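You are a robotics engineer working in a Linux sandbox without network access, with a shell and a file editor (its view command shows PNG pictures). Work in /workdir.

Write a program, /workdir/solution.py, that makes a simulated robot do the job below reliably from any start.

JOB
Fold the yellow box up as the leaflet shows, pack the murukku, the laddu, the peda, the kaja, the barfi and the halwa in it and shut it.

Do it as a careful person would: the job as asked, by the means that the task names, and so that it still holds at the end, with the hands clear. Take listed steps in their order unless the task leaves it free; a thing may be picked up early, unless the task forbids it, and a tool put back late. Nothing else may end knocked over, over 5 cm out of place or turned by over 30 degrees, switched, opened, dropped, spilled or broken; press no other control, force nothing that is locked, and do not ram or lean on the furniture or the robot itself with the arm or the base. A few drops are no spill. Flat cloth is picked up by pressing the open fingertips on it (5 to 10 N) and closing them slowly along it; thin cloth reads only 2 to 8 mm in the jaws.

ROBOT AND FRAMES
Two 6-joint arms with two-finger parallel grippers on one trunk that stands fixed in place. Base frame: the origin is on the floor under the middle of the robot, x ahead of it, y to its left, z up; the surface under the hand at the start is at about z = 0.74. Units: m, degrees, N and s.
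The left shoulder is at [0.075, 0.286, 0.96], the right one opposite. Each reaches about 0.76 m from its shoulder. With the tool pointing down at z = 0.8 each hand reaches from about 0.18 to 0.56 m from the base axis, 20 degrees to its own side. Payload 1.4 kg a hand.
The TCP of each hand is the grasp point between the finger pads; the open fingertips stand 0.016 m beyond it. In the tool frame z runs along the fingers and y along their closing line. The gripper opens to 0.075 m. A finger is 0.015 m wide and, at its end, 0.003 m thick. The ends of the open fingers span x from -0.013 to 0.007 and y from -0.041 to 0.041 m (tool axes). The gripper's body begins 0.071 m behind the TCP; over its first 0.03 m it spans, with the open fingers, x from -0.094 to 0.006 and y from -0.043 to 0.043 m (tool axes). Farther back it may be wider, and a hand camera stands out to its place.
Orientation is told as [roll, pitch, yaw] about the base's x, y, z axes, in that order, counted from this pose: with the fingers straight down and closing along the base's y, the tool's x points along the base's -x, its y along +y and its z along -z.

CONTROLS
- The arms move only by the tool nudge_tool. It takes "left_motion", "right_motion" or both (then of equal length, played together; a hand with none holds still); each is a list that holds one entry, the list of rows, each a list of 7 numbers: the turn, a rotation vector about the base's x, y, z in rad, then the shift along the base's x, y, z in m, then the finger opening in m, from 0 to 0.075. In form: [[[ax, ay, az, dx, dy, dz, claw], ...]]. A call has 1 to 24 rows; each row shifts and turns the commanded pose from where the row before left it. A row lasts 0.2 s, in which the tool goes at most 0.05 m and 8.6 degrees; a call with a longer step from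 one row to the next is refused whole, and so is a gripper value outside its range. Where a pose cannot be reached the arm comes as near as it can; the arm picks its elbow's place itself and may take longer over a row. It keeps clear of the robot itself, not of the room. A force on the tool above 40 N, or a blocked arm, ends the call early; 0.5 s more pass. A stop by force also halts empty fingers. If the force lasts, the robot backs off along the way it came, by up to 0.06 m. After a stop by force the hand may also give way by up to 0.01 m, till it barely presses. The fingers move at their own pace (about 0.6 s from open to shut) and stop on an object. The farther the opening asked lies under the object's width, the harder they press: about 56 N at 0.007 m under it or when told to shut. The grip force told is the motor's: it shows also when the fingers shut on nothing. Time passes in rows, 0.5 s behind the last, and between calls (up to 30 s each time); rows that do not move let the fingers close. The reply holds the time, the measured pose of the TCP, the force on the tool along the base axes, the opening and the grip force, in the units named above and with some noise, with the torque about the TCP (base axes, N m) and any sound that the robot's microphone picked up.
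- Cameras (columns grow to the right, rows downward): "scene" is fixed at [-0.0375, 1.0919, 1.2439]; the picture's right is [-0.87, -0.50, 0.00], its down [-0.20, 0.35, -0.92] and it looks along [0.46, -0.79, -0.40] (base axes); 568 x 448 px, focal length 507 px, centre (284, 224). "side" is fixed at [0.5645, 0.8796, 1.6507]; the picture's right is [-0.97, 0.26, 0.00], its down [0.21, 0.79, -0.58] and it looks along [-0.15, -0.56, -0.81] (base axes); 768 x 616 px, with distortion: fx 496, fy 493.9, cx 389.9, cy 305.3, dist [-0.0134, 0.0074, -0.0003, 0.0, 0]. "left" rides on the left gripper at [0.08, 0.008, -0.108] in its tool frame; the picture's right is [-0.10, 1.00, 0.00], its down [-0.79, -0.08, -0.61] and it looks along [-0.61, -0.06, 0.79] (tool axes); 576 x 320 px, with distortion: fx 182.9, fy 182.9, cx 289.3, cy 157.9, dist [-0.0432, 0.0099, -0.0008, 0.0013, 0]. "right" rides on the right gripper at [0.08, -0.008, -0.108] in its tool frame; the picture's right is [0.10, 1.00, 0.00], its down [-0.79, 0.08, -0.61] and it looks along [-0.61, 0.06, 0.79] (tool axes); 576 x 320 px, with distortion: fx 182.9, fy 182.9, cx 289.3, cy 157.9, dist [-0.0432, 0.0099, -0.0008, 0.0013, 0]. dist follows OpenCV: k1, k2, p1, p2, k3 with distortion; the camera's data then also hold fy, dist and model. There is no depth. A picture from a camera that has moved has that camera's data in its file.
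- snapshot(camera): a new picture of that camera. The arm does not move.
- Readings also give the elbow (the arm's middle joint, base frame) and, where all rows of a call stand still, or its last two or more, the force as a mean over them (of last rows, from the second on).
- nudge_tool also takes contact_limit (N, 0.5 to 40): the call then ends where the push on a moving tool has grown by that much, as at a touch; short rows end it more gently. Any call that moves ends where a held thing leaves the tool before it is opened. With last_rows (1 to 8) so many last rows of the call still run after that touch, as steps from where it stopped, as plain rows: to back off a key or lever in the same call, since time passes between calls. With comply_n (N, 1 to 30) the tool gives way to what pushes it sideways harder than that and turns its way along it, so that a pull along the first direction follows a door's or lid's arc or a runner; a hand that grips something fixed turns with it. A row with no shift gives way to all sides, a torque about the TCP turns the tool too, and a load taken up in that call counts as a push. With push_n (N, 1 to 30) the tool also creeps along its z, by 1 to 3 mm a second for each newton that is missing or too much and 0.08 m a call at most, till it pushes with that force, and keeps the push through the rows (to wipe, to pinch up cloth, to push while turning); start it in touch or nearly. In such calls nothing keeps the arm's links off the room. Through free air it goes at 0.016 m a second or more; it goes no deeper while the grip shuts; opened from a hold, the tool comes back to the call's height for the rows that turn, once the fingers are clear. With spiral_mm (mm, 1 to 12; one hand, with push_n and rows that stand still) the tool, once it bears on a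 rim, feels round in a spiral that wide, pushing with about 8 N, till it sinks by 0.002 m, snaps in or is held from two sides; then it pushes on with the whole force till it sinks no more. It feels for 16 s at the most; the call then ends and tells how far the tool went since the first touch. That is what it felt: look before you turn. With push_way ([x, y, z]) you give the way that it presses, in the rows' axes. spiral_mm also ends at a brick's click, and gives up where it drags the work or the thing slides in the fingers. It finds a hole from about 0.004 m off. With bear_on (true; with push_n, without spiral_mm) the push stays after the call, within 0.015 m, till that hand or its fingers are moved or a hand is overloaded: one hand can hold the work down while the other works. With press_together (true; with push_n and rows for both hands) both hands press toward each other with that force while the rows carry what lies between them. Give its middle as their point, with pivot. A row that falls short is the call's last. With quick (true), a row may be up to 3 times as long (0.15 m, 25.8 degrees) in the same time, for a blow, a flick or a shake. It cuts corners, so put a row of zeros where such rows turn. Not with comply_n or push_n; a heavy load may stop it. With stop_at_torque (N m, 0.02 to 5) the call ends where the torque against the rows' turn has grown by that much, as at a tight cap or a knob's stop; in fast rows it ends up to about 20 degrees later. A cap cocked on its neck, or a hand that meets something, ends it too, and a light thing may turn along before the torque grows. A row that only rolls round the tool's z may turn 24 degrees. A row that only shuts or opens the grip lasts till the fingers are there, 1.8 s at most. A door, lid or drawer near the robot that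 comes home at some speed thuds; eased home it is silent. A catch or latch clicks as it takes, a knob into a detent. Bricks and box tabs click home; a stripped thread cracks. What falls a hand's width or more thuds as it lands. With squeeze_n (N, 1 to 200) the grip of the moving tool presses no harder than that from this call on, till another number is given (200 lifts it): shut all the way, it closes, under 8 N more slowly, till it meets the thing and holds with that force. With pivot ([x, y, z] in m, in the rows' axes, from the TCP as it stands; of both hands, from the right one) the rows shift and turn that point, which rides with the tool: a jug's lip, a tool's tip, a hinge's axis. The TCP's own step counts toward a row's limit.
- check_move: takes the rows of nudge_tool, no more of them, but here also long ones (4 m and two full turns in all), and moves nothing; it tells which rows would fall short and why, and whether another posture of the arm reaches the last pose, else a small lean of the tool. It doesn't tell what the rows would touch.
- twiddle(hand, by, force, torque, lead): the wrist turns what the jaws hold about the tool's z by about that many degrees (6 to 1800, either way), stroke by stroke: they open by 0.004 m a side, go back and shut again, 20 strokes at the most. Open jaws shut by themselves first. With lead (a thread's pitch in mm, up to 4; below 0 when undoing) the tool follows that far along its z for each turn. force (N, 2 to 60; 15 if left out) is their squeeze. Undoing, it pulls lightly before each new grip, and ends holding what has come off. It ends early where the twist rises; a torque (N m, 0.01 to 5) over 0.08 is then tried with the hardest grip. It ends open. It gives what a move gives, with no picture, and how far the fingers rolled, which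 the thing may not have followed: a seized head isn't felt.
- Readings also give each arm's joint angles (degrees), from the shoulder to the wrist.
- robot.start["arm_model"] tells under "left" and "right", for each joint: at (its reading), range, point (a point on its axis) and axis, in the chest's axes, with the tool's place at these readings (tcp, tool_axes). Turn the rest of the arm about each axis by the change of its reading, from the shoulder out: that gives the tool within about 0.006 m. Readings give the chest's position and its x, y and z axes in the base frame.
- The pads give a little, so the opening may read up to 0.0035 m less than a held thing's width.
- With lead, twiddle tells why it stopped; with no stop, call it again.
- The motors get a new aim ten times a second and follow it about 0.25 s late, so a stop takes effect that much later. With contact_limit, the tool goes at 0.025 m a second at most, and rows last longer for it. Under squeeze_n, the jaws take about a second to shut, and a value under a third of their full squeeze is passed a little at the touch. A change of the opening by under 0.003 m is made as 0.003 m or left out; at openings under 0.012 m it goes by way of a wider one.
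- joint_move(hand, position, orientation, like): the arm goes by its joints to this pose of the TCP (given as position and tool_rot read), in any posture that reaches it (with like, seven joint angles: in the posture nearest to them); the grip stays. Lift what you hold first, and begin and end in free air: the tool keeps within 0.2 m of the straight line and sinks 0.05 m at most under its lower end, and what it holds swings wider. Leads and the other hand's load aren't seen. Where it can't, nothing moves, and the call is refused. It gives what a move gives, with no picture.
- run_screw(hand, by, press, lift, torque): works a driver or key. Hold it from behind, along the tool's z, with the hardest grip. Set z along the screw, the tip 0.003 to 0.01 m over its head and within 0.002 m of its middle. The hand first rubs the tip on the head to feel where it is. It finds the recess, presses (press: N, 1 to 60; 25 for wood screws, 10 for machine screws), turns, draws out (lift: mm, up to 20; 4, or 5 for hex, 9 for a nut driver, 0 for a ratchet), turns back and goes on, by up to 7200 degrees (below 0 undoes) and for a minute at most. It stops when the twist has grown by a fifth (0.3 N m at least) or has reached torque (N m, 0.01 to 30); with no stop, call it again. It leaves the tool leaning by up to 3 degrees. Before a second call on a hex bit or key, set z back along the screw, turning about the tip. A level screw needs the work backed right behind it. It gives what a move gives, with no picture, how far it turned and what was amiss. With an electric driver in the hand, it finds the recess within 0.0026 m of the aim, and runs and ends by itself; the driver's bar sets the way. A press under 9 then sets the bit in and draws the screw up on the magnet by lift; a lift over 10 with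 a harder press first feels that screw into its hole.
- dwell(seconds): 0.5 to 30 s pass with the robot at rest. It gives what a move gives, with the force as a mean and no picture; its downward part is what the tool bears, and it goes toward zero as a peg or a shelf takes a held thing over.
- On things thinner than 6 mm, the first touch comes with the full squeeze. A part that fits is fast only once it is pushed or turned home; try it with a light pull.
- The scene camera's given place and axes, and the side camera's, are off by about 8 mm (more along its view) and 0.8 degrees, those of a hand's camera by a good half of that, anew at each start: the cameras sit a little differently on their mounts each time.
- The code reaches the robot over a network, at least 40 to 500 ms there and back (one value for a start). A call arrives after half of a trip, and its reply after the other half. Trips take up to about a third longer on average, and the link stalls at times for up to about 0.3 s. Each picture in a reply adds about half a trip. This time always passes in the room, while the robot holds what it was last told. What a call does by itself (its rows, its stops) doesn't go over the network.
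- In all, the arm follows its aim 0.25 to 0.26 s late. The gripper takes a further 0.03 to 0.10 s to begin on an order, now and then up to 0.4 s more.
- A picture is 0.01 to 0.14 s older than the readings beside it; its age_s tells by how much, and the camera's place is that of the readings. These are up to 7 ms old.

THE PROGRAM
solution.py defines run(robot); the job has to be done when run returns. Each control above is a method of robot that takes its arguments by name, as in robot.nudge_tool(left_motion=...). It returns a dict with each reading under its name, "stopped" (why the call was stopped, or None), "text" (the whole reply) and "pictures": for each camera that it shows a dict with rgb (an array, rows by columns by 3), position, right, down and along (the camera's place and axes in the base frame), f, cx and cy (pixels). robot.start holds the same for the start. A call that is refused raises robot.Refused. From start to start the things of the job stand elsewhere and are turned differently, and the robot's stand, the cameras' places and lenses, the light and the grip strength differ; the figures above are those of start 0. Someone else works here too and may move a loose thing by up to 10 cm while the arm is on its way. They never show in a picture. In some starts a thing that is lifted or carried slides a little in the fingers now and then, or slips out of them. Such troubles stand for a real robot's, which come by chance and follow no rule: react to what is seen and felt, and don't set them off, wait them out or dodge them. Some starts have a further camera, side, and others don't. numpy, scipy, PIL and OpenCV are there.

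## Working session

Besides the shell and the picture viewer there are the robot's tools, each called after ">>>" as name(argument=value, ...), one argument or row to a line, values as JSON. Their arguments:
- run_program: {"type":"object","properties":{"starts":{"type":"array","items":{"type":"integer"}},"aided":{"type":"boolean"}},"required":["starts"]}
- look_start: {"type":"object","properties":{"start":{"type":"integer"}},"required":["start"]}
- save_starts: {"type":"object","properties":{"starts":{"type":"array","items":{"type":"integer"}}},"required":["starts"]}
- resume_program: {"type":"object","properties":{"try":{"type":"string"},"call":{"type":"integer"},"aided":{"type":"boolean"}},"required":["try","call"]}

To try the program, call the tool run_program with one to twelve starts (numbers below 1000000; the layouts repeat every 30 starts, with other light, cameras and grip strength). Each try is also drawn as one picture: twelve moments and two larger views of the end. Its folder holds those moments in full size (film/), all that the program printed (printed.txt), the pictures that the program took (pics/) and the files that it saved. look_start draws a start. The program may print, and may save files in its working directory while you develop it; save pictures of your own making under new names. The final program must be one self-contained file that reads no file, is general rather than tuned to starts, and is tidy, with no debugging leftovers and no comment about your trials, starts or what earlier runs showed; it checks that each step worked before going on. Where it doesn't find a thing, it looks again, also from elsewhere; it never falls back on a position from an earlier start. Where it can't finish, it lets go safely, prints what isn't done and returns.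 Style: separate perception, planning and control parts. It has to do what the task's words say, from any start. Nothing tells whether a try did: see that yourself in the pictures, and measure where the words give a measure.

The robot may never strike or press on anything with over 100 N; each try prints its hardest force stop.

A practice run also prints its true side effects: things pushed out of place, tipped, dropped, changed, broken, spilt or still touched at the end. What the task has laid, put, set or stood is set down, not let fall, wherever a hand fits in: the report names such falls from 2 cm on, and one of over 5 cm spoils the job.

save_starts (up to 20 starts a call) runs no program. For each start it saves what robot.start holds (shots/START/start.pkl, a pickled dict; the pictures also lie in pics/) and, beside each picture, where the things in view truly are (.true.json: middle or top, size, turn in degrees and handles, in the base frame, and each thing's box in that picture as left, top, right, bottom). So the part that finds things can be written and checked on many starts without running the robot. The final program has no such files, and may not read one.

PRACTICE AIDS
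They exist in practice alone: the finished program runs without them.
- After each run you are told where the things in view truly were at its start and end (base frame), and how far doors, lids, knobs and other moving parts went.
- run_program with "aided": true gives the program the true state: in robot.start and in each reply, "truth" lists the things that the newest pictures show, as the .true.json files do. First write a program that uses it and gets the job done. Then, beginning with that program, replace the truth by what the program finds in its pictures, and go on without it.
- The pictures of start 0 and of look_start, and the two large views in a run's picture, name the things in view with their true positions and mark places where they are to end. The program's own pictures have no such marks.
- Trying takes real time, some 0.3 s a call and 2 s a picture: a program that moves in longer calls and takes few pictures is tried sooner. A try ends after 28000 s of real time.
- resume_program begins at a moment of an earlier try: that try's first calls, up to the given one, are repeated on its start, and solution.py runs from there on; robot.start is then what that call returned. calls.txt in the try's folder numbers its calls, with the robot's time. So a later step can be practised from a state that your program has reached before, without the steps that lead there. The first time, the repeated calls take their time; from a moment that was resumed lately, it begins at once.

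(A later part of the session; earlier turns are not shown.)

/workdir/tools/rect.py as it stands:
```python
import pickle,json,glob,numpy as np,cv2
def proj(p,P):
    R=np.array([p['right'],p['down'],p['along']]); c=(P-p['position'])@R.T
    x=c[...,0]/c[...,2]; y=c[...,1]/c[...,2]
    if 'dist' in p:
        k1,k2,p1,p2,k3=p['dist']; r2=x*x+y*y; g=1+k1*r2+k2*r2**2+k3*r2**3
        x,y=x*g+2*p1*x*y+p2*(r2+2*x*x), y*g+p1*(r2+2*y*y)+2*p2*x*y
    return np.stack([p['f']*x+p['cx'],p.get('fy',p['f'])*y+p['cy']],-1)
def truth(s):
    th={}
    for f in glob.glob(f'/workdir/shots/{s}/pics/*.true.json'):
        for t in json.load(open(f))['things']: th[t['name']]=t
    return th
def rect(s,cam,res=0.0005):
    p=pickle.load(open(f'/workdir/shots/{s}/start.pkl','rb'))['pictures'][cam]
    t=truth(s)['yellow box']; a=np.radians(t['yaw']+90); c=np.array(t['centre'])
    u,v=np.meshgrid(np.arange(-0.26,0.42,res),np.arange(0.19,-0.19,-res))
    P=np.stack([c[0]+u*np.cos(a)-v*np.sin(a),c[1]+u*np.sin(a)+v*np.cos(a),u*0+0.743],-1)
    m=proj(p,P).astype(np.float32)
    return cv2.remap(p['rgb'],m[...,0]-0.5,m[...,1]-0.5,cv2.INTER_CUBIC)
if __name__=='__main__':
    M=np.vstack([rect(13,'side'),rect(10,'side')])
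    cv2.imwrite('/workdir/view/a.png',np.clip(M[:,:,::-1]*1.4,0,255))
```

```bash
cd /workdir && cat src/b_see.py
```

```text
# ======================================================================== perception

# Colours as log(red / green) and log(blue / green).
TINTS = [("table", -0.09, -0.11), ("tray", 0.28, -0.02), ("tray", 0.42, 0.0), ("white", 0.0, -0.05), ("cream", 0.09, -0.29),
         ("red", 0.78, -0.25), ("brown", 0.31, -0.62), ("brown", 0.34, -0.88), ("brown", 0.44, -0.7),
         ("card", 0.14, -0.72), ("card", 0.19, -0.92), ("card", 0.25, -1.2)]
# For each sweet: its colour, and how square it is from above and from the side (2 is round).
LOOKS = {"murukku": (0.31, -0.64, 2, 2), "laddu": (0.33, -0.9, 2, 2), "peda": (0.09, -0.3, 2, 3),
         "kaja": (0.39, -0.6, 3, 5), "barfi": (0.02, -0.1, 8, 12), "halwa": (0.82, -0.33, 8, 6)}
CELL = 0.004                    # width of the cells into which the table top is divided
STAND_EDGE = (0.16, 0.84)       # x and z of the lower front edge of the robot's stand
WOBBLE = np.array([0.0007] * 3 + [0.17] * 3)    # how far a camera may be off its calibrated pose


def told_pose(picture):
    pose = shift(*picture["position"])
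    pose[:3, :3] = Rotation.from_matrix(np.array([picture["right"], picture["down"], picture["along"]], float).T).as_matrix()
    return pose


def table_cells(height):
    x, y = np.mgrid[0.2:0.85:CELL, -0.6:0.75:CELL]
    return np.dstack([x, y, np.full(x.shape, height)])


def twist(first, second):
    """The small motion between two poses, as a shift and a turn (rad) about the base's origin."""
    motion = second @ inverse(first)
    return np.concatenate([motion[..., :3, 3], motion[..., [2, 0, 1], [1, 2, 0]]], -1)


def twists(function, values, spreads):
    """How the pose that a function gives moves when each value changes by its spread."""
    return twist(function(values), np.array([function(values + 1e-4 * step) for step in np.diag(spreads)])) / 1e-4


class View:
    """A picture of a hand's camera. Balls (x, y, z, radius) cover what the other arm hides."""

    def __init__(self, picture, arm, way, opening, balls):
        self.arm, self.way = arm, way
        self.q = arm.angles(told_pose(picture) @ inverse(arm.eye))
        self.focal, self.centre = np.array([picture["f"], picture["fy"]]), np.array([picture["cx"], picture["cy"]]) - 0.5
        self.distortion = np.array(picture["dist"], float)
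        self.wobble = np.zeros(6)
        self.settle()
        red, green, blue = cv2.split(cv2.GaussianBlur(np.asarray(picture["rgb"], np.float32), (0, 0), 0.8) + 4.0)
        self.tint = np.log(np.dstack([red / green, blue / green]))
        self.seen = self.unhidden(opening, balls)
        self.tint -= self.cast()
        self.chroma = red - blue
        self.yellow = np.where(self.tint[..., 1] < -0.48, 1.0, -1.0) * self.seen
        disc = cv2.getStructuringElement(cv2.MORPH_ELLIPSE, (9, 9))
        self.grooves = cv2.morphologyEx(np.log(np.maximum(self.chroma, 4.0)), cv2.MORPH_BLACKHAT, disc)
        self.grooves *= cv2.morphologyEx(self.yellow, cv2.MORPH_CLOSE, disc) > 0.0

    def camera(self, errors, wobble):
        return self.arm.camera(self.q, self.way, errors) @ shift(*wobble[:3]) @ turn_by(wobble[3:])

    def settle(self):
        self.pose = self.camera(self.arm.errors, self.wobble)

    def cast(self):
        """The picture's colour cast, judged by the table top."""
        cells = table_cells(TABLE_Z)[:130:3, 40:-40:3]
        cells = cells[self.sample(self.seen, cells) > 0.0]
        casts = np.transpose([self.sample(self.tint[..., k], cells) for k in range(2)]) - TINTS[0][1:]
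        casts = casts[norm(casts) < 0.22]
        return np.median(casts, 0) if len(casts) > 60 else 0.0

    def unhidden(self, opening, balls):
        mask = np.ones(self.tint.shape[:2], np.uint8)
        finger = np.array([(0.004, 0, 0.002), (-0.01, 0, 0.002), (0.006, 0.022, -0.076), (0.006, 0, -0.076), (-0.09, 0, -0.071),
                           (-0.09, 0.02, -0.076)]) + opening / 2 * Y
        palm = np.transpose(grid((0.006, -0.05), (-0.046, 0.046), (-0.073, -0.136)))
        for part in (finger, finger * [1, -1, 1], palm):
            cv2.fillConvexPoly(mask, cv2.convexHull(self.pixels(apply(self.arm.pose(self.q, self.way), part)).astype(np.int32)), 0)
        for ball in balls[apply(inverse(self.pose), balls[:, :3])[:, 2] > 0.02]:
            rim = ball[:3] + (ball[3] + 0.008) * unit(np.transpose(grid(*[(-1, 0, 1)] * 3)))
            cv2.fillConvexPoly(mask, cv2.convexHull(self.pixels(rim).astype(np.int32)), 0)
        return cv2.erode(mask, np.ones((13, 13), np.uint8), borderValue=0).astype(np.float32)

    def pixels(self, points):
        local = (points - self.pose[:3, 3]) @ self.pose[:3, :3]
        x, y = np.moveaxis(local[..., :2] / np.maximum(local[..., 2:], 0.2 * norm(local)[..., None]), -1, 0)
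        (k1, k2, p1, p2, k3), square = self.distortion, np.minimum(x * x + y * y, 4.0)
        gain = 1.0 + square * (k1 + square * (k2 + square * k3))
        return self.centre + self.focal * np.stack([x * gain + 2 * p1 * x * y + p2 * (square + 2 * x * x),
                                                    y * gain + 2 * p2 * x * y + p1 * (square + 2 * y * y)], -1)

    def point(self, pixel, height):
        """What a pixel shows if it lies at that height."""
        flat = cv2.undistortPoints(((pixel - self.centre) / self.focal).reshape(1, 1, 2), np.eye(3), self.distortion)
        ray = self.pose[:3, :3] @ np.r_[flat.ravel(), 1.0]
        return self.pose[:3, 3] + ray * (height - self.pose[2, 3]) / min(ray[2], -1e-3)

    def sample(self, image, points, order=0):
        return map_coordinates(image, np.moveaxis(self.pixels(points)[..., ::-1], -1, 0), order=order)

    def labels(self):
        return cdist(self.tint.reshape(-1, 2), [tint[1:] for tint in TINTS]).argmin(1).reshape(self.seen.shape)

    def coloured(self, *colours):
        return np.array([tint[0] in colours for tint in TINTS], np.uint8)[self.labels] * (self.seen > 0.0)

    def outlines(self, box, chosen):
        """Edge samples on the panels' near faces, their ways out, a pixel's step across them, and which face upward."""
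        points, outward, normals = box.edges(chosen)
        rays = points - self.pose[:3, 3]
        across = unit(cross(rays, cross(outward, normals)))
        across *= (np.sign((across * outward).sum(-1)) * norm(rays) / self.focal[0])[..., None]
        rims = (outward[..., 2] > 0.6) & box.moved_by(("left side", "right side"))[chosen]
        return points - CARD / 2 * np.sign((normals * rays).sum(-1))[..., None] * normals, points, outward, across, rims


def evidence(view, box, chosen, slack):
    """For each edge sample: 1 where the picture shows it within so many pixels, -1 where it shows no card."""
    faces, middles, outward, across, rims = view.outlines(box, chosen)
    inside = view.sample(view.yellow, faces - slack * norm(across)[..., None] * outward)
    shown = (inside > 0.0) & (view.sample(view.yellow, faces + (slack + 1.0) * across) < 0.0)
    if rims.any():
        grooves = cv2.dilate(view.grooves, np.ones((int(slack) // 2 * 2 + 1,) * 2, np.uint8))
        shown = np.maximum(shown, rims * np.clip(view.sample(grooves, middles) / 0.3, 0.0, 1.5))
    return shown - 1.0 * (inside < 0.0)


def match_edges(view, box, chosen, reach):
    """Look for the box's outline and rims within so many pixels.

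    Gives the samples that should show, their places, a pixel's step across them and how many steps off they
    were found (nan if not at all).
    """
    faces, middles, _, across, rims = view.outlines(box, chosen)
    covered = np.zeros(view.seen.shape, np.uint8)
    for name in Box.PANELS:
        cv2.fillPoly(covered, [(8 * view.pixels(box.corners(name))).astype(np.int32)], 1, shift=3)
    outer = view.sample(covered, faces + 4.0 * across) == 0
    rise = (STAND_EDGE[1] - faces[:, 2]) / (view.pose[2, 3] - faces[:, 2])
    clear = faces[:, 0] + rise.clip(0.0, 1.0) * (view.pose[0, 3] - faces[:, 0]) > STAND_EDGE[0] + 0.015
    used = (outer | rims) & clear & (view.sample(view.seen, faces + 4.0 * across) * view.sample(view.seen, faces - 3.0 * across) > 0.0)
    points, across, outer = np.where(outer[:, None], faces, middles)[used], across[used], outer[used]
    steps = np.arange(-reach - 3.0, reach + 4.1, 0.5)
    lines = points[:, None] + steps[:, None] * across[:, None]
    yellow, chroma, grooves = view.sample(view.yellow, lines), view.sample(view.chroma, lines, 1), view.sample(view.grooves, lines, 1)
    response = np.where(outer[:, None], (chroma[:, 4:-10] - chroma[:, 8:-6]) / 8.0, grooves[:, 6:-8] / 0.15)
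    valid = ~outer[:, None] | (yellow[:, 2:-12] > 0.0) & (yellow[:, 14:] < 0.0)
    before, middle, after = response[:, :-2], response[:, 1:-1], response[:, 2:]
    peaks = valid[:, 1:-1] & (middle > 1.0) & (middle >= before) & (middle > after)
    best = np.arange(len(points)), (peaks * middle * np.exp(-(steps[7:-9] / reach) ** 2)).argmax(1)
    offsets = (steps[7:-9] + 0.25 * (before - after) / np.minimum(before + after - 2 * middle, -1e-6))[best]
    return np.flatnonzero(chosen)[used], points, across, np.where(peaks[best], offsets, np.nan)


def fit_box(views, box, spreads, reaches, chosen=None, calibrate=False):
    """Fit the box's pose, the hinges that are given a spread and, if asked, the arms' errors to the pictures.

    Gives the box and, for each edge sample, how often it should have shown and how often it did.
    """
    chosen = np.ones(len(Box.OWNERS), bool) if chosen is None else chosen
    arms = list(dict.fromkeys(view.arm for view in views)) if calibrate else []
    scale, start = np.r_[0.03, 0.03, 10.0, list(spreads.values())], box
    moved = np.transpose([np.ones(len(chosen))] * 3 + [Box.moved_by((name,)) for name in spreads])
    state = np.concatenate([0.0 * scale] + [(arm.errors - Arm.ERROR_MEAN) / Arm.ERROR_SPREAD for arm in arms]
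                           + [view.wobble / WOBBLE for view in views])
    own, *slots = np.split(np.arange(len(state)), np.cumsum([len(scale)] + [17] * len(arms) + [6] * (len(views) - 1)))
    slots, sways = dict(zip(arms + views, slots)), {}
    for view in views:
        sways[view] = np.zeros((len(state), 6))
        sways[view][slots[view]] = twists(functools.partial(view.camera, view.arm.errors), view.wobble, WOBBLE)
        if calibrate:
            sways[view][slots[view.arm]] = twists(functools.partial(view.camera, wobble=view.wobble), view.arm.errors, Arm.ERROR_SPREAD)
    for reach in reaches:
        motions = np.r_[twists(lambda move: shift(*move[:2]) @ box.pose @ turn(Z, move[2]), np.zeros(3), scale[:3]),
                        np.reshape([twists(lambda angle: box.frame(name, angle[0]), np.zeros(1), [spread]) for name, spread in spreads.items()], (-1, 6))]
        slopes, misses, due, shown = [], [], np.zeros(len(chosen)), np.zeros(len(chosen))
        for view in views:
            samples, points, across, offsets = match_edges(view, box, chosen, reach)
            pulls = np.c_[across, cross(points, across)] / norm(across)[:, None] ** 2
            slope = -pulls @ sways[view].T
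            slope[:, own] = pulls @ motions.T * moved[samples]
            slopes.append(slope[np.isfinite(offsets)])
            misses.append(offsets[np.isfinite(offsets)])
            due[samples] += 1
            shown[samples] += np.abs(offsets) < 2.0
        slopes, misses, noise = np.concatenate(slopes), np.concatenate(misses), max(0.5, reach / 6)
        step = np.zeros(len(state))
        for width in (4.0, 3.0, 2.0, 1.0, 1.0, 1.0):
            weighted = slopes.T / (1.0 + ((misses - slopes @ step) / (noise * width)) ** 2) / (2.0 * noise) ** 2
            step = np.linalg.solve(weighted @ slopes + np.eye(len(state)), weighted @ misses - state)
        state = state + step
        x, y, yaw, *folds = state[own] * scale
        box = Box(shift(x, y) @ start.pose @ turn(Z, yaw), start.angles | {name: start.angles[name] + fold for name, fold in zip(spreads, folds)})
        for arm in arms:
            arm.errors = Arm.ERROR_MEAN + Arm.ERROR_SPREAD * state[slots[arm]]
        for view in views:
            view.wobble = WOBBLE * state[slots[view]]
            view.settle()
    return box, due, shown


def search_box(views, box, chosen, reach):
    """The box's pose on a coarse grid round the one given that fits the pictures best."""
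    chosen = chosen & (np.arange(len(chosen)) % 6 == 0)
    for step, count, slack in ((0.02, int(reach / 0.02), 12.0), (0.007, 3, 5.0)):
        x, y, yaw = grid(*[step * np.arange(-count, count + 1)] * 2, 350.0 * step * np.arange(-4, 5))
        poses = shift(x, y) @ box.pose @ turn(Z, yaw)
        box = box.at(poses[sum(evidence(view, box.at(poses), chosen, slack).sum(1) for view in views).argmax()])
    return box


def find_box(views, box, doubts):
    """Find the box near where it should be, or else anywhere about. Gives None if the pictures don't fit.

    Each doubt gives, for some hinges, rows of angles that they may have.
    """
    doubted = [name for doubt in doubts for name in doubt]
    sure = ~Box.moved_by(doubted)
    spreads = {name: 6.0 if name in doubted else 2.0 for name, angle in box.angles.items() if name in doubted or angle > 8.0}
    for wide in (False, True):
        found = fit_box(views, search_box(views, box, sure, 0.12) if wide else box, {}, (12, 8, 5, 3), sure)[0]
        for doubt in doubts:
            scores = sum(evidence(view, found.folded(doubt), Box.moved_by(doubt), slack).sum(1) for view in views for slack in (2.0, 5.0))
            found = found.folded({name: angles[scores.argmax()] for name, angles in doubt.items()})
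        found, due, shown = fit_box(views, found, spreads, (6, 4, 3, 3))
        find_box.log = (wide, due, shown)  # DEV
        if shown.sum() > max(40.0, 0.6 * due.sum()):
            return found
    return None


def box_has_moved(views, box):
    """Whether pictures from close by speak against the box's pose."""
    found, due, shown = fit_box(views, box, {}, (12, 8, 5, 3))
    box_has_moved.log = (due.sum(), shown.sum(), norm(found.corners("floor") - box.corners("floor")).max() * 1000)  # DEV
    return due.sum() > 30 and (shown.sum() < 0.35 * due.sum() or norm(found.corners("floor") - box.corners("floor")).max() > 0.006)


def find_blank(views, box):
    """Find the flat blank and calibrate the arms on it. Gives the box and the share of its outline that fits."""
    box = search_box(views, box, Box.moved_by(("floor",)), 0.2)
    box, due, shown = fit_box(views, box, {}, (30, 24, 16, 10, 6, 4, 3, 3), calibrate=True)
    return box, shown.sum() / max(due.sum(), 100.0)


def patches(mask, least):
    """The outlines of the patches in a mask that are at least so many pixels wide, largest first."""
    mask = cv2.morphologyEx(mask.astype(np.uint8), cv2.MORPH_OPEN, cv2.getStructuringElement(cv2.MORPH_ELLIPSE, (least, least)))
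    outlines = cv2.findContours(mask, cv2.RETR_EXTERNAL, cv2.CHAIN_APPROX_NONE)[0]
    return [outline[:, 0] for outline in sorted(outlines, key=cv2.contourArea, reverse=True)]


def colour_share(views, colour, cells):
    """The share of the views of each cell in which it has that colour; nan where no view shows it."""
    seen = sum(view.sample(view.seen, cells) for view in views)
    return sum(view.sample(view.coloured(colour), cells) for view in views) / np.where(seen > 0.0, seen, np.nan)


def find_tray(views):
    """The tray's pose, or None if it isn't seen whole."""
    cells = table_cells(TABLE_Z + TRAY[2] - 0.002)
    for outline in patches(colour_share(views, "tray", cells) >= 0.5, 3)[:2]:
        centre, size, angle = cv2.minAreaRect(cells[outline[:, 1], outline[:, 0], :2].astype(np.float32))
        if np.abs(np.sort(size)[::-1] - TRAY[:2]).max() < 0.016:
            return shift(*centre, TABLE_Z) @ turn(Z, wrap(angle + 90.0 * (size[0] < size[1]), 180.0))
    return None


def find_leaflet(views, box):
    """The x and y at which the leaflet begins, to the left of the box, or None."""
    cells = table_cells(TABLE_Z)
    beside = apply(inverse(box.pose), cells)[..., 1] > 0.16
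    for outline in patches(beside & (cells[..., 0] > 0.3) & (colour_share(views, "table", cells) < 0.3), 9)[:1]:
        x, y = cells[outline[:, 1], outline[:, 0], :2].T
        return x[y < y.min() + 0.2].min(), y.min()
    return None


@functools.cache
def sweet_shape(name):
    """Points on a sweet's surface, from the middle of its foot."""
    around, z = grid(np.radians(np.arange(0, 360, 15)), np.sin(np.radians(np.arange(-90, 91, 22.5))))
    x, y, (plan, profile) = np.cos(around), np.sin(around), LOOKS[name][2:]
    radius = (1.0 - np.abs(z) ** profile) ** (1 / profile) / (np.abs(x) ** plan + np.abs(y) ** plan) ** (1 / plan)
    return np.c_[radius * x, radius * y, z + 1.0] / 2 * SWEETS[name]


def fit_sweet(view, name, outline):
    """The pose at which a sweet would best fill an outline, and by how many m the two shapes differ."""
    ways = turn(Z, np.arange(0.0, 360.0, 15.0))[:, :2, 0].T
    middle = TRAY_Z + SWEETS[name][2] / 2
    centre = (outline.min(0) + outline.max(0)) / 2
    poses = shift(*view.point(centre, middle)[:2], TRAY_Z) @ turn(Z, np.arange(-90.0, 90.0, 3.0))
    misses = (outline @ ways).max(0) - (view.pixels(apply(poses, sweet_shape(name))) @ ways).max(1)
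    offsets = misses @ ways.T / 12
    misses -= offsets @ ways
    misfits = np.hypot(misses.std(1), 0.4 * misses.mean(1))
    place = view.point(centre + offsets[misfits.argmin()], middle)
    return placed(poses[misfits.argmin()], [*place[:2], TRAY_Z]), misfits.min() * norm(place - view.pose[:3, 3]) / view.focal[0]


def find_sweets(view, tray, known):
    """The sweets that a picture shows whole: how doubtful each is, and its pose. Known poses help to tell them apart."""
    inner = cv2.erode(view.seen, np.ones((3, 3), np.uint8))
    mask = cv2.morphologyEx(view.coloured("brown", "cream", "white", "red"), cv2.MORPH_CLOSE, np.ones((3, 3), np.uint8))
    fits = []
    for outline in patches(mask, 7):
        place = view.point(outline.mean(0), TRAY_Z)
        if inner[outline[:, 1], outline[:, 0]].all() and norm(place - view.pose[:3, 3]) < 0.5 and place[1] > tray[1, 3] - 0.17:
            inside = cv2.erode(cv2.fillPoly(np.zeros_like(mask), [outline], 1), np.ones((5, 5), np.uint8))
            tint = np.median(view.tint[inside > 0], 0)
            for name, look in LOOKS.items():
                pose, misfit = fit_sweet(view, name, outline)
                strayed = min(norm((pose - known.get(name, pose))[:3, 3]) / 0.03, 1.5)
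                fits.append((norm([misfit / 0.0015, strayed, *(tint - look[:2]) / (0.04 + 0.12 * np.abs(look[:2]))]), pose))
    doubts = np.minimum(np.reshape([doubt for doubt, _ in fits], (-1, len(LOOKS))), 4.0)
    return {list(LOOKS)[k]: fits[patch * len(LOOKS) + k] for patch, k in zip(*linear_sum_assignment(doubts)) if doubts[patch, k] < 4.0}
```

```bash
cd /workdir && cat dev/devtools.py; cat tools/exp.sh tools/lg.sh tools/rep.py tools/off.py tools/dry.py
```

```text
import pickle, sys, time, os, traceback
np.set_printoptions(precision=1, suppress=True, linewidth=220, legacy='1.25')
KEY = {n: ''.join(w[0] for w in n.split()) for n in Box.PANELS}
def fmt(v, d=0): return ','.join(f'{x:.{d}f}'.replace('-0', '0') if abs(x) < .5 and d == 0 else f'{x:.{d}f}' for x in v)
def xyw(P): return np.array([P[0, 3] * 1000, P[1, 3] * 1000, bearing(*P[:2, 0])])
class Spy:
    """wraps the robot: remembers truth, logs"""
    def __init__(s, robot):
        s.r = robot; s.start = robot.start; s.Refused = robot.Refused; s.T = {}; s.now = {}; s.n = 0; s.note(robot.start); s.out = open('log.txt', 'w'); s.last = robot.start; s.shown = {}; s.t0 = time.time()
    def note(s, r, keep=False):
        if 'truth' in r: s.now = (s.now if keep else {}) | {t['name'].replace('yellow box ', '').replace('lid wing', 'wing').replace('lid flap', 'tuck flap'): t for t in r['truth']}; s.T.update(s.now)
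    def say(s, *a): print(*a, file=s.out, flush=True)
    def __getattr__(s, name):
        def call(**kw):
            r = getattr(s.r, name)(**kw); s.n += 1; s.note(r, name == 'snapshot')
            if 't' in r: s.last = r
            return r
        return call
    def pose(s):
        b = s.now.get('yellow box')
        if b: return shift(*b['centre'][:2], TABLE_Z) @ turn(Z, b['yaw'] + 90.0)
        f, k = s.now.get('left side'), s.now.get('right side')
        if f and k: f, k = np.array(f['pivot']), np.array(k['pivot']); return shift(*(f + k)[:2] / 2, TABLE_Z) @ turn(Z, bearing(*(f - k)[:2]) - 90)
    def angles(s):
        b = s.now.get('yellow box'); items = {}
        if b: items['box'] = f"{b['centre'][0]*1000:.0f},{b['centre'][1]*1000:.0f},{b['yaw']+90:.0f}" + (f" t{b['tilt']}" if b['tilt'] else '')
        for n, t in sorted(s.now.items()):
            if 'now' in t: items[n] = f"{KEY.get(n, n)}={round(t['now'])}"
        out = [v for k, v in items.items() if s.shown.get(k, v[:v.find('=')] + '=0') != v]; s.shown.update(items)
        return '| ' + ' '.join(out)
class DevRig(Rig):
    tag = ''; job = None
    def play(s, rest=1, squeeze=FIRM):
        moving = [h for h in s.hands if h.rows]; tag = s.tag or sys._getframe(1).f_code.co_name; s.tag = ''
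        try: heard = Rig.play(s, rest, squeeze)
        except Failure as e: s.robot.say(f'#{s.robot.n} STOP {tag}', str(e)[:200], s.robot.angles()); raise
        I = inverse(s.job.frame); txt = ''
        for h in moving:
            a, b = I @ h.goal(), I @ h.pose()
            txt += f" {h.name[0]} {fmt(a[:3,3]*1000)} e {fmt((b-a)[:3,3]*1000)} F {fmt(I[:3,:3]@h.force)}" + (f" g{h.opening*1000:.0f}" if h.opening > .001 else '')
        s.robot.say(f"#{s.robot.n} {tag}{txt}", s.robot.angles(), heard)
        return heard
    def view(s, hand, reply=None):
        reply = reply or s.robot.snapshot(camera=hand.name); v = Rig.view(s, hand, reply); p = dict(reply['pictures'][hand.name]); p['rgb'] = cv2.imencode('.png', p['rgb'])[1]
        v.raw = (p, copy.copy(hand.arm), hand.way, hand.opening, s.other(hand).postures().true); return v
class DevJob(Job):
    gauge = frame = np.eye(4); trust = False
    def dump(s, kind, views, *more):
        pickle.dump(([v.raw for v in views], s.rig.robot.now, s.truth(), s.gauge, *more), open(f'{kind}{s.rig.robot.n:04d}.pkl', 'wb'))
    def truth(s):
        P = s.rig.robot.pose(); now = s.rig.robot.now
        return (None if P is None else s.gauge @ P), {n: now[n]['now'] for n in Box.PANELS if n in now and 'now' in now[n]}
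    def take_views(s, targets, wish):
        s.seen = Job.take_views(s, targets, wish); return s.seen
    def survey(s):
        Job.survey(s); spy = s.rig.robot; s.frame = s.box.pose
        if 'yellow box' in spy.T:
            spy.now = dict(spy.T); s.gauge = s.box.pose @ inverse(spy.pose()); t = spy.T.get('pink tray')
            spy.say('LOOK box', fmt(xyw(s.box.pose)), 'gauge', fmt(xyw(s.box.pose) - xyw(spy.pose()), 1), 'tray', fmt(xyw(s.tray)), t and fmt((s.tray[:2, 3] - apply(s.gauge, t['centre'])[:2]) * 1000))
        s.save()
    def judge(s, views, found):
        spy = s.rig.robot; P, A = s.truth(); s.dump('look', views, (s.box.pose, s.box.angles), s.doubts); wide, due, shown = find_box.log
        txt = f"#{spy.n} LOOK {'wide ' * wide}{shown.sum():.0f}/{due.sum():.0f}"
        if found:
            e = np.zeros(3) if P is None else xyw(inverse(P) @ found.pose); doubted = [n for d in s.doubts for n in d]
            txt += f" {fmt(xyw(found.pose))} e {fmt(e)} " + ' '.join(f"{KEY[n]}={a:.0f}" + (f"({a - A[n]:+.0f})" if n in A else '') for n, a in found.angles.items() if n in doubted or abs(a - A.get(n, a)) > 4 and n not in FRONT[1:])
            if not s.trust and (norm(e[:2]) > 6 or abs(e[2]) > 3 or any(abs(found.angles[n] - A[n]) > (14 if n in FRONT[1:] or 'wing' in n or 'tuck' in n else 8) for n in A)):
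                txt += ' WRONG'; found = Box(found.pose if P is None else P, found.angles | A)
            s.frame = found.pose
        elif not s.trust and P is not None: txt += ' NONE'; found = Box(P, s.box.angles | A); s.frame = P
        spy.say(txt); return found
    def judge_glance(s, views):
        P, A = s.truth(); s.dump('glance', views, (s.box.pose, s.box.angles))
        s.rig.robot.say(f"#{s.rig.robot.n} {'glance' if s.wary else 'ALARM'}", fmt(box_has_moved.log), '' if P is None else 'true ' + fmt(xyw(inverse(P) @ s.box.pose)))
    def judge_sweets(s, found):
        T = s.rig.robot.now; txt = ''
        if len(found) != 1: s.dump('sweets', s.seen, s.tray, s.sweets())
        for n, (d, p) in found.items():
            txt += f" {n[:3]} {d:.1f}"
            if n in T: txt += f" e {fmt((p[:2, 3] - apply(s.gauge, T[n]['centre'])[:2]) * 1000)}" + ('' if n in ROUND else f",{wrap(bearing(*p[:2, 0]) - T[n]['yaw'], 90 if n == 'barfi' else 180):.0f}")
        s.rig.robot.say(f"#{s.rig.robot.n} SWEETS" + txt)
    def look(s):
        Job.look(s); s.save()
    def attempt(s, act):
        def wrapped():
            try: act()
            except Failure as e: s.rig.robot.say(f'#{s.rig.robot.n} FAIL', str(e)[:120]); raise
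        return Job.attempt(s, wrapped)
    def save(s):
        hands = [{k: v for k, v in h.__dict__.items() if k != 'arm'} | {'arm': h.arm.__dict__} for h in s.rig.hands]
        job = {k: v for k, v in s.__dict__.items() if k not in ('rig', 'planner', 'box', 'seen')}
        pickle.dump((s.rig.robot.n, hands, job, (s.box.pose, s.box.angles), [b.__dict__ for b in s.planner.fixed], s.rig.robot.T), open(f'state{s.rig.robot.n}.pkl', 'wb'))
import copyreg
copyreg.pickle(Arm, lambda a: (dict, (a.__dict__,)))
Arm.__copy__ = lambda a: dict(a.__dict__)
def blank(cls, d): o = cls.__new__(cls); o.__dict__.update(d); return o
def setup(robot, state=None, cls=DevJob):
    global note
    spy = Spy(robot); note = lambda *a: a[0] != 'look' and spy.say('PLAN', *a)
    if not state: rig = DevRig(spy); job = cls(rig)
    else:
        spy.n, hands, fields, box, fixed, T = pickle.load(open('/workdir/runs/' + state, 'rb')); spy.T = T | spy.T
        rig = blank(DevRig, {'robot': spy, 'hands': [blank(Hand, h | {'arm': blank(Arm, h['arm'])}) for h in hands]})
        job = cls(rig); job.__dict__.update(fields); job.box = Box(*box); job.planner.furnish(job.tray); job.planner.fixed = [blank(Block, b) for b in fixed]
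    rig.job = job; return job, rig
def whole(robot, state=None, trust=False, upto=99, cls=DevJob, most=1500):
    job, rig = setup(robot, state, cls); job.trust = trust; spy = rig.robot
    for task, act, goal in ([('find', job.survey, None)] * (not state) + job.steps()[:upto]):
        try: job.achieve(act, goal); spy.say(f"#{spy.n} DONE {task} t={spy.last['t']:.0f} real={time.time() - spy.t0:.0f} cpu={time.process_time():.0f}")
        except Failure as e: spy.say('GAVE UP', task, e); print('GAVE UP', task, e); rig.retreat(); break
        except Exception: spy.say('CRASH', traceback.format_exc()[-700:]); print('CRASH', task); return job
        if spy.n > most: break
    with contextlib.suppress(Failure): rig.bring({h: h.parked() for h in rig.hands}, job.planner.blocks(job.box))
    return job
#!/bin/bash
# exp.sh < body : builds a dev solution.py
cd /workdir; cat > dev/exp.py; cat src/[a-e]_*.py dev/devtools.py dev/exp.py > solution.py; python3 -c "exec(compile(open('solution.py').read(),'solution.py','exec'))"
#!/bin/bash
# lg.sh START [from] [to] [width] : newest log of a start without idle lines (R=049 picks a run; Q=1 drops follow steps' routine lines)
cd /workdir; d=$(ls -d runs/${R}*_start$1 | tail -1)
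awk -v a=${2:-0} -v b=${3:-9999} '/^#/{n=substr($1,2)+0} n>=a&&n<=b' $d/log.txt | grep -v -E "^#[0-9]+ (bring|let_go|stand) .*\| *$|^PLAN (anchor|touch)|^#[0-9]+ glance${Q:+|^#[0-9]+ ([0-9]|slide|stand|let_go|carry|fold_ear|bring|raise_side|pick|put|bite|tip_over)}" | sed 's/ | *$//; s/-0,/0,/g' | cut -c1-${4:-150}
def rep(f,a,b,n=1):
    f='/workdir/src/'+f if '/' not in f else '/workdir/'+f
    s=open(f).read(); assert s.count(a)>=1,('missing',a[:60]); assert n==0 or s.count(a)==n,('count',s.count(a),a[:60]); open(f,'w').write(s.replace(a,b))
A,B,C,S,D,J='a_base.py','b_see.py','c_plan.py','c_steps.py','d_control.py','e_job.py'
exec(open('/workdir/tools/src.py').read()); exec(open('/workdir/dev/devtools.py').read())
os.chdir('/tmp')
class R0: start={}; Refused=Exception
def load(st): return setup(R0,st)
def views_of(raw):
    out=[]
    for p,arm,way,op,balls in raw:
        p=dict(p); p['rgb']=cv2.imdecode(p['rgb'],1); out.append(View(p,blank(Arm,arm),way,op,balls))
    return out
"""dry run against a perfect fake robot: dry.py start..."""
import sys,os,pickle,glob,time
os.environ['OMP_NUM_THREADS']=os.environ['OPENBLAS_NUM_THREADS']='1'
sys.path.insert(0,'/workdir/tools'); from rect import truth
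for f in sorted(glob.glob('/workdir/src/[a-e]_*.py'))+['/workdir/dev/devtools.py']: exec(compile(open(f).read(),f,'exec'))
class Fake:
    Refused=RuntimeError
    def __init__(f,s): f.start=pickle.load(open(f'/workdir/shots/{s}/start.pkl','rb')); f.s=s; f.t=0
    def nudge_tool(f,**kw):
        f.t+=.5+.2*len((kw.get('left_motion') or kw.get('right_motion'))[0]); return {'stopped':None,'t':f.t,'fake':1,'heard':'click click'*(kw['squeeze_n']==50)}
_read=Hand.read
def rd(h,r):
    if 'fake' in r: h.q=h.aim; h.opening=max(h.grip,getattr(h,'thing',0))
    else: _read(h,r)
Hand.read=rd; Hand.learn_drag=lambda h:None; Hand.pose=Hand.goal
DevRig.view=lambda s,h,r=None:None
_pick,_put=pick,put
def pick(rig,h,p): h.thing=.035; _pick(rig,h,p)
def put(rig,h,p): _put(rig,h,p); h.thing=0
find_sweets=lambda v,t,known:{n:(1,p) for n,p in known.items()}
class DryJob(DevJob):
    def survey(s):
        T=truth(s.rig.robot.r.s); b=T['yellow box']; box=Box(shift(*b['centre'][:2],.74)@turn(Z,b['yaw']+90))
        S=[n for n in SWEETS if n in T]; t=T.get('pink tray'); G={n:((k//2-1)*.085,.045-.09*(k%2)) for k,n in enumerate(SWEETS)}
        tray=shift(*t['centre'][:2],.74)@turn(Z,wrap(t['yaw']+90,180)) if t else shift(*np.mean([np.array(T[n]['centre'][:2])-G[n] for n in S],0),.74)
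        s.loose={n:shift(*T[n]['centre'][:2],TRAY_Z)@turn(Z,T[n].get('yaw',90)) if n in T else tray@shift(*G[n],.004)@turn(Z,90) for n in SWEETS}
        g=globals(); g['find_blank']=lambda v,b:(box,1.); g['find_tray']=lambda v:tray; g['find_leaflet']=lambda v,b:(tray[0,3]+.04,tray[1,3]+.52)
        g['find_box']=lambda v,b,d:b; g['box_has_moved']=lambda v,b:False; Job.survey(s)
    def judge(s,v,f): s.frame=f.pose; s.rig.robot.say('LOOK',fmt(xyw(f.pose))); return f
    judge_glance=judge_sweets=lambda s,v:None
    save=lambda s:None
if __name__=='__main__':
    for s in map(int,sys.argv[1:]):
        os.makedirs(f'/tmp/dry/{s}',exist_ok=True); os.chdir(f'/tmp/dry/{s}'); t=time.time(); F=Fake(s); job=whole(F,cls=DryJob); L=open('log.txt').read().splitlines()
        print(s,'calls',job.rig.robot.n,'t',round(F.t),'cpu',round(time.time()-t),' '.join(dict.fromkeys(l[5:] for l in L if l.startswith('LOOK'))),flush=True)
```

```bash
cd /workdir && cat dev/exp.py; ls runs | tail -12; R=055 tools/lg.sh 0 | head -60; cat tools/src.py; grep -n "def " tools/rect.py tools/off.py
```

```text
def run(robot):
    out=[]
    for c in ('scene','side','left','right'):
        try: out.append((c,robot.snapshot(camera=c)))
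        except Exception as e: print(c,'none')
    pickle.dump(out,open('snap.pkl','wb'))
    r=out[0][1]; print({k:r[k] for k in r if 'force' in k or 'moment' in k or 'joint' in k})
049_start1
049_start3
049_start9
050_start9
051_start0
051_start1
051_start3
051_start9
052_start0
053_start0
054_start0
055_start9
import sys,os,pickle,time,glob
sys.path.insert(0,'/workdir/tools'); from rect import truth
for f in sorted(glob.glob('/workdir/src/*.py')): exec(compile(open(f).read(),f,'exec'))
np.set_printoptions(precision=1,suppress=True,linewidth=220)
def draw(view,box,reach=3):
    im=cv2.resize(view.rgb[...,::-1],None,fx=1.5,fy=1.5,interpolation=cv2.INTER_CUBIC); im[cv2.resize(view.seen,None,fx=1.5,fy=1.5)<.5]//=2
    s,p,a,o=match_edges(view,box,np.ones(len(Box.OWNERS),bool),reach)
    for px,d in zip(view.pixels(p),o): cv2.circle(im,tuple(((px+.5)*1.5-.5).round().astype(int).tolist()),1,(255,80,0) if abs(d)<2 else (0,0,255),-1)
    return im
_v=View.__init__
def _vi(s,p,*a): _v(s,p,*a); s.rgb=p['rgb']
View.__init__=_vi
def sheet(ims,c=2,f='view/a.png',scale=1):
    ims=list(ims)+[ims[0]*0]*(-len(ims)%c); cv2.imwrite('/workdir/'+f,cv2.resize(np.vstack([np.hstack(ims[i:i+c]) for i in range(0,len(ims),c)]),None,fx=scale,fy=scale,interpolation=cv2.INTER_AREA))
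def xyw(P): return np.array([P[0,3]*1000,P[1,3]*1000,bearing(*P[:2,0])])
tools/rect.py:2:def proj(p,P):
tools/rect.py:9:def truth(s):
tools/rect.py:14:def rect(s,cam,res=0.0005):
tools/off.py:4:def load(st): return setup(R0,st)
tools/off.py:5:def views_of(raw):ls: cannot access 'runs/055*_start0': No such file or directory
awk: fatal: cannot open file `/log.txt' for reading: No such file or directory
```

```bash
cd /workdir && R=051 tools/lg.sh 3 30 140 170
```

```text
#31 DONE find t=45 real=42 cpu=12
PLAN raise the right side r0:0.99 l54:0.96 gap 26
PLAN slide the box l0:1.00 r0:0.96 gap 128
#36 slide l 12,110,3 e -3,-1,-1 F 2,1,6 r -47,-122,5 e 9,-5,-1 F 5,0,6 | 370,179,7 
#37 slide l 12,110,3 e -3,-2,-1 F 3,1,6 r -47,-122,5 e 8,-4,-1 F 5,0,7 | 369,178,6 
#38 slide l 12,110,3 e -4,-2,-1 F 0,2,3 r -47,-122,5 e 0,-1,-1 F 5,-1,8 | 366,179,5 
#39 slide l 12,110,73 e 0,0,-1 F -1,0,-1 r -47,-122,75 e -1,2,4 F 0,1,-1 | 365,179,4 
#43 LOOK 288/299 372,179,4 e -1,0,0 
PLAN raise the right side r1:0.92 l55:0.96 gap 28
#50 raise_side l -30,25,5 e -2,2,0 F -2,11,19 r -30,-152,1 e -5,1,2 F -3,-14,0 | rs=1 
#51 13/24 t6.0 r -30,-151,12 e 2,92,55 F 0,0,-1 | 367,172,5 rs=0 
#52 raise_side l -30,25,5 e 2,-7,0 F 0,-5,9 r -30,-168,68 e -1,-2,-1 F 1,1,-1 | 368,171,5 
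#53 let_go l -30,25,65 e 0,-3,1 F 0,0,-1 r -30,-168,108 e 2,0,2 F -1,0,0 | 367,172,4 
#57 LOOK 299/309 375,172,5 e -1,0,0 rs=0(+0) rfe=0(+0) rbe=-0
PLAN raise the right side r1:0.92 l55:0.96 gap 29
#64 raise_side l -30,25,5 e -3,1,0 F -1,10,17 r -30,-152,1 e -7,2,0 F 0,-13,-2 | 367,173,4 
#65 13/24 t6.0 r -30,-151,12 e -6,6,10 F 0,-11,-3 | rs=24 
#66 raise_side l -30,25,5 e 1,-6,0 F -1,-4,10 r -30,-168,22 e -6,-2,-3 F 1,0,-1 | 369,167,5 rs=6 
#67 raise_side r -30,-160,1 e 1,-2,0 F -2,-2,0
#68 raise_side l -30,25,5 e 0,-5,0 F -2,8,16 r -30,-152,1 e -1,-3,4 F 0,-13,1 | 369,167,4 rs=8 
#69 13/38 t6.0 r -30,-149,12 e 0,-2,7 F 1,-10,-1 | rs=24 
#70 32/38 t5.3 r -30,-141,27 e 0,-2,2 F 1,-6,-1 | rs=38 
#71 38/38 t5.3 r -30,-138,31 e 0,-2,3 F 0,-8,2 | rs=44 
#72 raise_side l -30,25,5 e 1,-5,0 F 0,-5,11 r -30,-168,34 e 3,2,-2 F 1,1,-1 | rs=19 
#73 raise_side r -30,-157,3 e 2,-2,-1 F -2,-2,2
#74 raise_side l -30,25,5 e 0,-4,0 F -1,7,16 r -30,-149,3 e 0,-5,0 F -2,-14,4 | rs=18 
#75 16/132 t5.0 r -30,-143,16 e 2,-3,1 F 1,-7,0 | rs=35 
#76 31/132 t5.1 r -30,-134,26 e 2,-2,2 F -2,-8,1 | rs=52 
#77 47/132 t5.1 r -30,-122,34 e 2,1,3 F -2,-7,1 | rs=72 
#78 66/132 t4.8 r -30,-106,38 e 2,3,2 F -2,-6,2 | rs=93 
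#79 91/132 t4.4 r -30,-89,37 e 2,-3,2 F -1,-8,3 | rs=106 
#80 107/132 t4.9 r -30,-80,32 e 2,-1,2 F 0,-7,2 | rs=125 
#81 126/132 t5.2 r -30,-71,24 e 2,-5,6 F -2,-5,7 | rbe=-2 rfe=-2 rs=136 
#82 132/132 t6.2 r -30,-69,21 e 1,-6,8 F -3,-5,9 | rbe=-7 rfe=-7 rs=138 
#83 132/132 t7.0 r -30,-69,21 e 0,-6,8 F -1,-5,8 | rbe=-9 rfe=-9 rs=139 
#84 132/132 t7.0 r -30,-69,21 e 0,-6,8 F 0,-5,8 | rbe=-10 rfe=-10 rs=140 
#85 134 crease 9.0 r -30,-69,21 e 1,-6,7 F 1,-5,9 | rbe=-13 rfe=-13 rs=141 
#86 137 crease 11.0 r -30,-69,21 e 0,-6,6 F 0,-7,11 | rbe=-18 rfe=-18 rs=143 
#87 138 crease 13.0 r -30,-69,21 e 0,-5,5 F 2,-5,12 | rbe=-24 rfe=-24 rs=145 
#88 141 crease 15.0 r -30,-69,21 e -1,-3,3 F 3,-5,16 | rbe=-33 rfe=-33 rs=149 
#89 144 crease 17.0 r -30,-69,21 e 0,0,-2 F 1,-6,12 | rbe=-66 rfe=-66 rs=158 
#90 raise_side l -30,25,5 e 1,-6,0 F 0,-4,12 r -30,-136,35 e -3,-2,-2 F 2,3,-2 | rbe=-34 rfe=-34 rs=90 
#91 let_go l -30,25,65 e 0,-2,0 F 0,-1,-1 r -30,-136,75 e 0,1,2 F 0,1,-2 | 369,168,4 
#95 LOOK 368/404 377,168,4 e 0,0,0 rs=89(-1) rfe=-34(-1) rbe=-34(-0)
#95 DONE raise the right side t=177 real=155 cpu=18
PLAN raise the left side l0:1.00 r90:0.96 gap 32
#100 stand r -60,-25,5 e 2,-5,-1 F 0,1,11 | rs=89 
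#102 raise_side l -30,152,0 e -3,-3,0 F 1,13,3 r -60,-25,5 e -1,-5,-1 F 0,-10,15 | 369,167,4 
#103 13/24 t6.0 l -30,151,12 e -2,-3,1 F 0,12,-4 | ls=14 
#104 24/24 t5.8 l -30,148,21 e -2,-3,-1 F -1,13,-1 | ls=24 
#105 raise_side l -30,168,21 e -1,1,1 F -3,-1,1 r -60,-25,5 e 1,-5,-2 F 1,1,13 | ls=6 
#106 raise_side l -30,160,0 e -4,2,0 F 0,1,3
#107 raise_side l -30,152,0 e -3,-3,0 F -1,13,7 r -60,-25,5 e -1,-5,-1 F -1,-10,14
#108 13/38 t6.0 l -30,149,12 e -3,-3,0 F 1,10,-2 | ls=20 
#109 28/38 t5.8 l -30,143,24 e -3,-3,-2 F 0,8,-3 | ls=31 
#110 38/38 t5.8 l -30,138,31 e -3,-3,-1 F -1,6,-2 | ls=42 
#111 raise_side l -30,168,31 e -2,0,0 F -2,0,0 r -60,-25,5 e 1,-5,-1 F 0,2,12 | ls=17 
#112 raise_side l -30,157,3 e -2,2,0 F 0,1,0
#113 raise_side l -30,149,3 e -1,-2,0 F 1,12,4 r -60,-25,5 e 0,-5,-1 F -1,-8,15 | ls=16 
#114 16/132 t5.0 l -30,143,16 e -1,-1,-2 F 0,7,0 | ls=30 
#115 30/132 t5.2 l -30,135,25 e -1,1,-2 F 0,5,-2 | ls=44 
#116 44/132 t5.5 l -30,124,32 e -1,0,0 F 1,5,-1 | ls=60 
#117 60/132 t5.5 l -30,111,37 e -1,0,1 F 0,5,1 | ls=76 
#118 78/132 t5.5 l -30,97,38 e -1,-1,3 F -2,4,3 | ls=93 
#119 102/132 t5.3 l -30,82,33 e -2,1,1 F -2,4,4 | ls=113 
#120 122/132 t5.5 l -30,73,25 e -2,3,1 F -1,4,3 | ls=132 
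#121 132/132 t5.8 l -30,69,20 e -3,6,4 F -1,3,8 | lbe=-1 lfe=-1 ls=135 
#122 132/132 t6.7 l -30,69,20 e -2,6,4 F -1,2,8 | lbe=-3 lfe=-3 ls=136 
#123 132/132 t7.0 l -30,69,20 e -2,6,4 F 0,4,8 | lbe=-5 lfe=-5 ls=137 
#124 132/132 t7.0 l -30,69,20 e -2,6,4 F 0,3,8
#125 140 crease 9.0 l -30,69,20 e -3,6,3 F -1,4,9 | lbe=-8 lfe=-8 ls=139 
#126 142 crease 11.0 l -30,69,20 e -3,5,2 F 0,5,12 | lbe=-13 lfe=-13 ls=141 
#127 143 crease 13.0 l -30,69,20 e -3,5,2 F 1,7,12 | lbe=-16 lfe=-16 ls=142 
#128 145 crease 15.0 l -30,69,20 e -3,5,2 F 0,8,13 | lbe=-20 lfe=-20 ls=144 
#129 145 crease 17.0 l -30,69,20 e -4,4,1 F 0,8,14 | lbe=-25 lfe=-25 ls=146 
#130 raise_side l -30,136,35 e -2,4,0 F 2,-1,0 r -60,-25,5 e 2,-4,-1 F 0,1,13 | lbe=-9 lfe=-9 ls=85 
#135 LOOK 360/421 378,167,4 e 1,-1,0 ls=84(-2) lfe=-8(+1) lbe=-8(+1)
#135 DONE raise the left side t=248 real=221 cpu=20
PLAN fold the right front ear r30:0.63 l195:1.00 gap 49
PLAN slide the box l0:1.00 r1:0.95 gap 25
```

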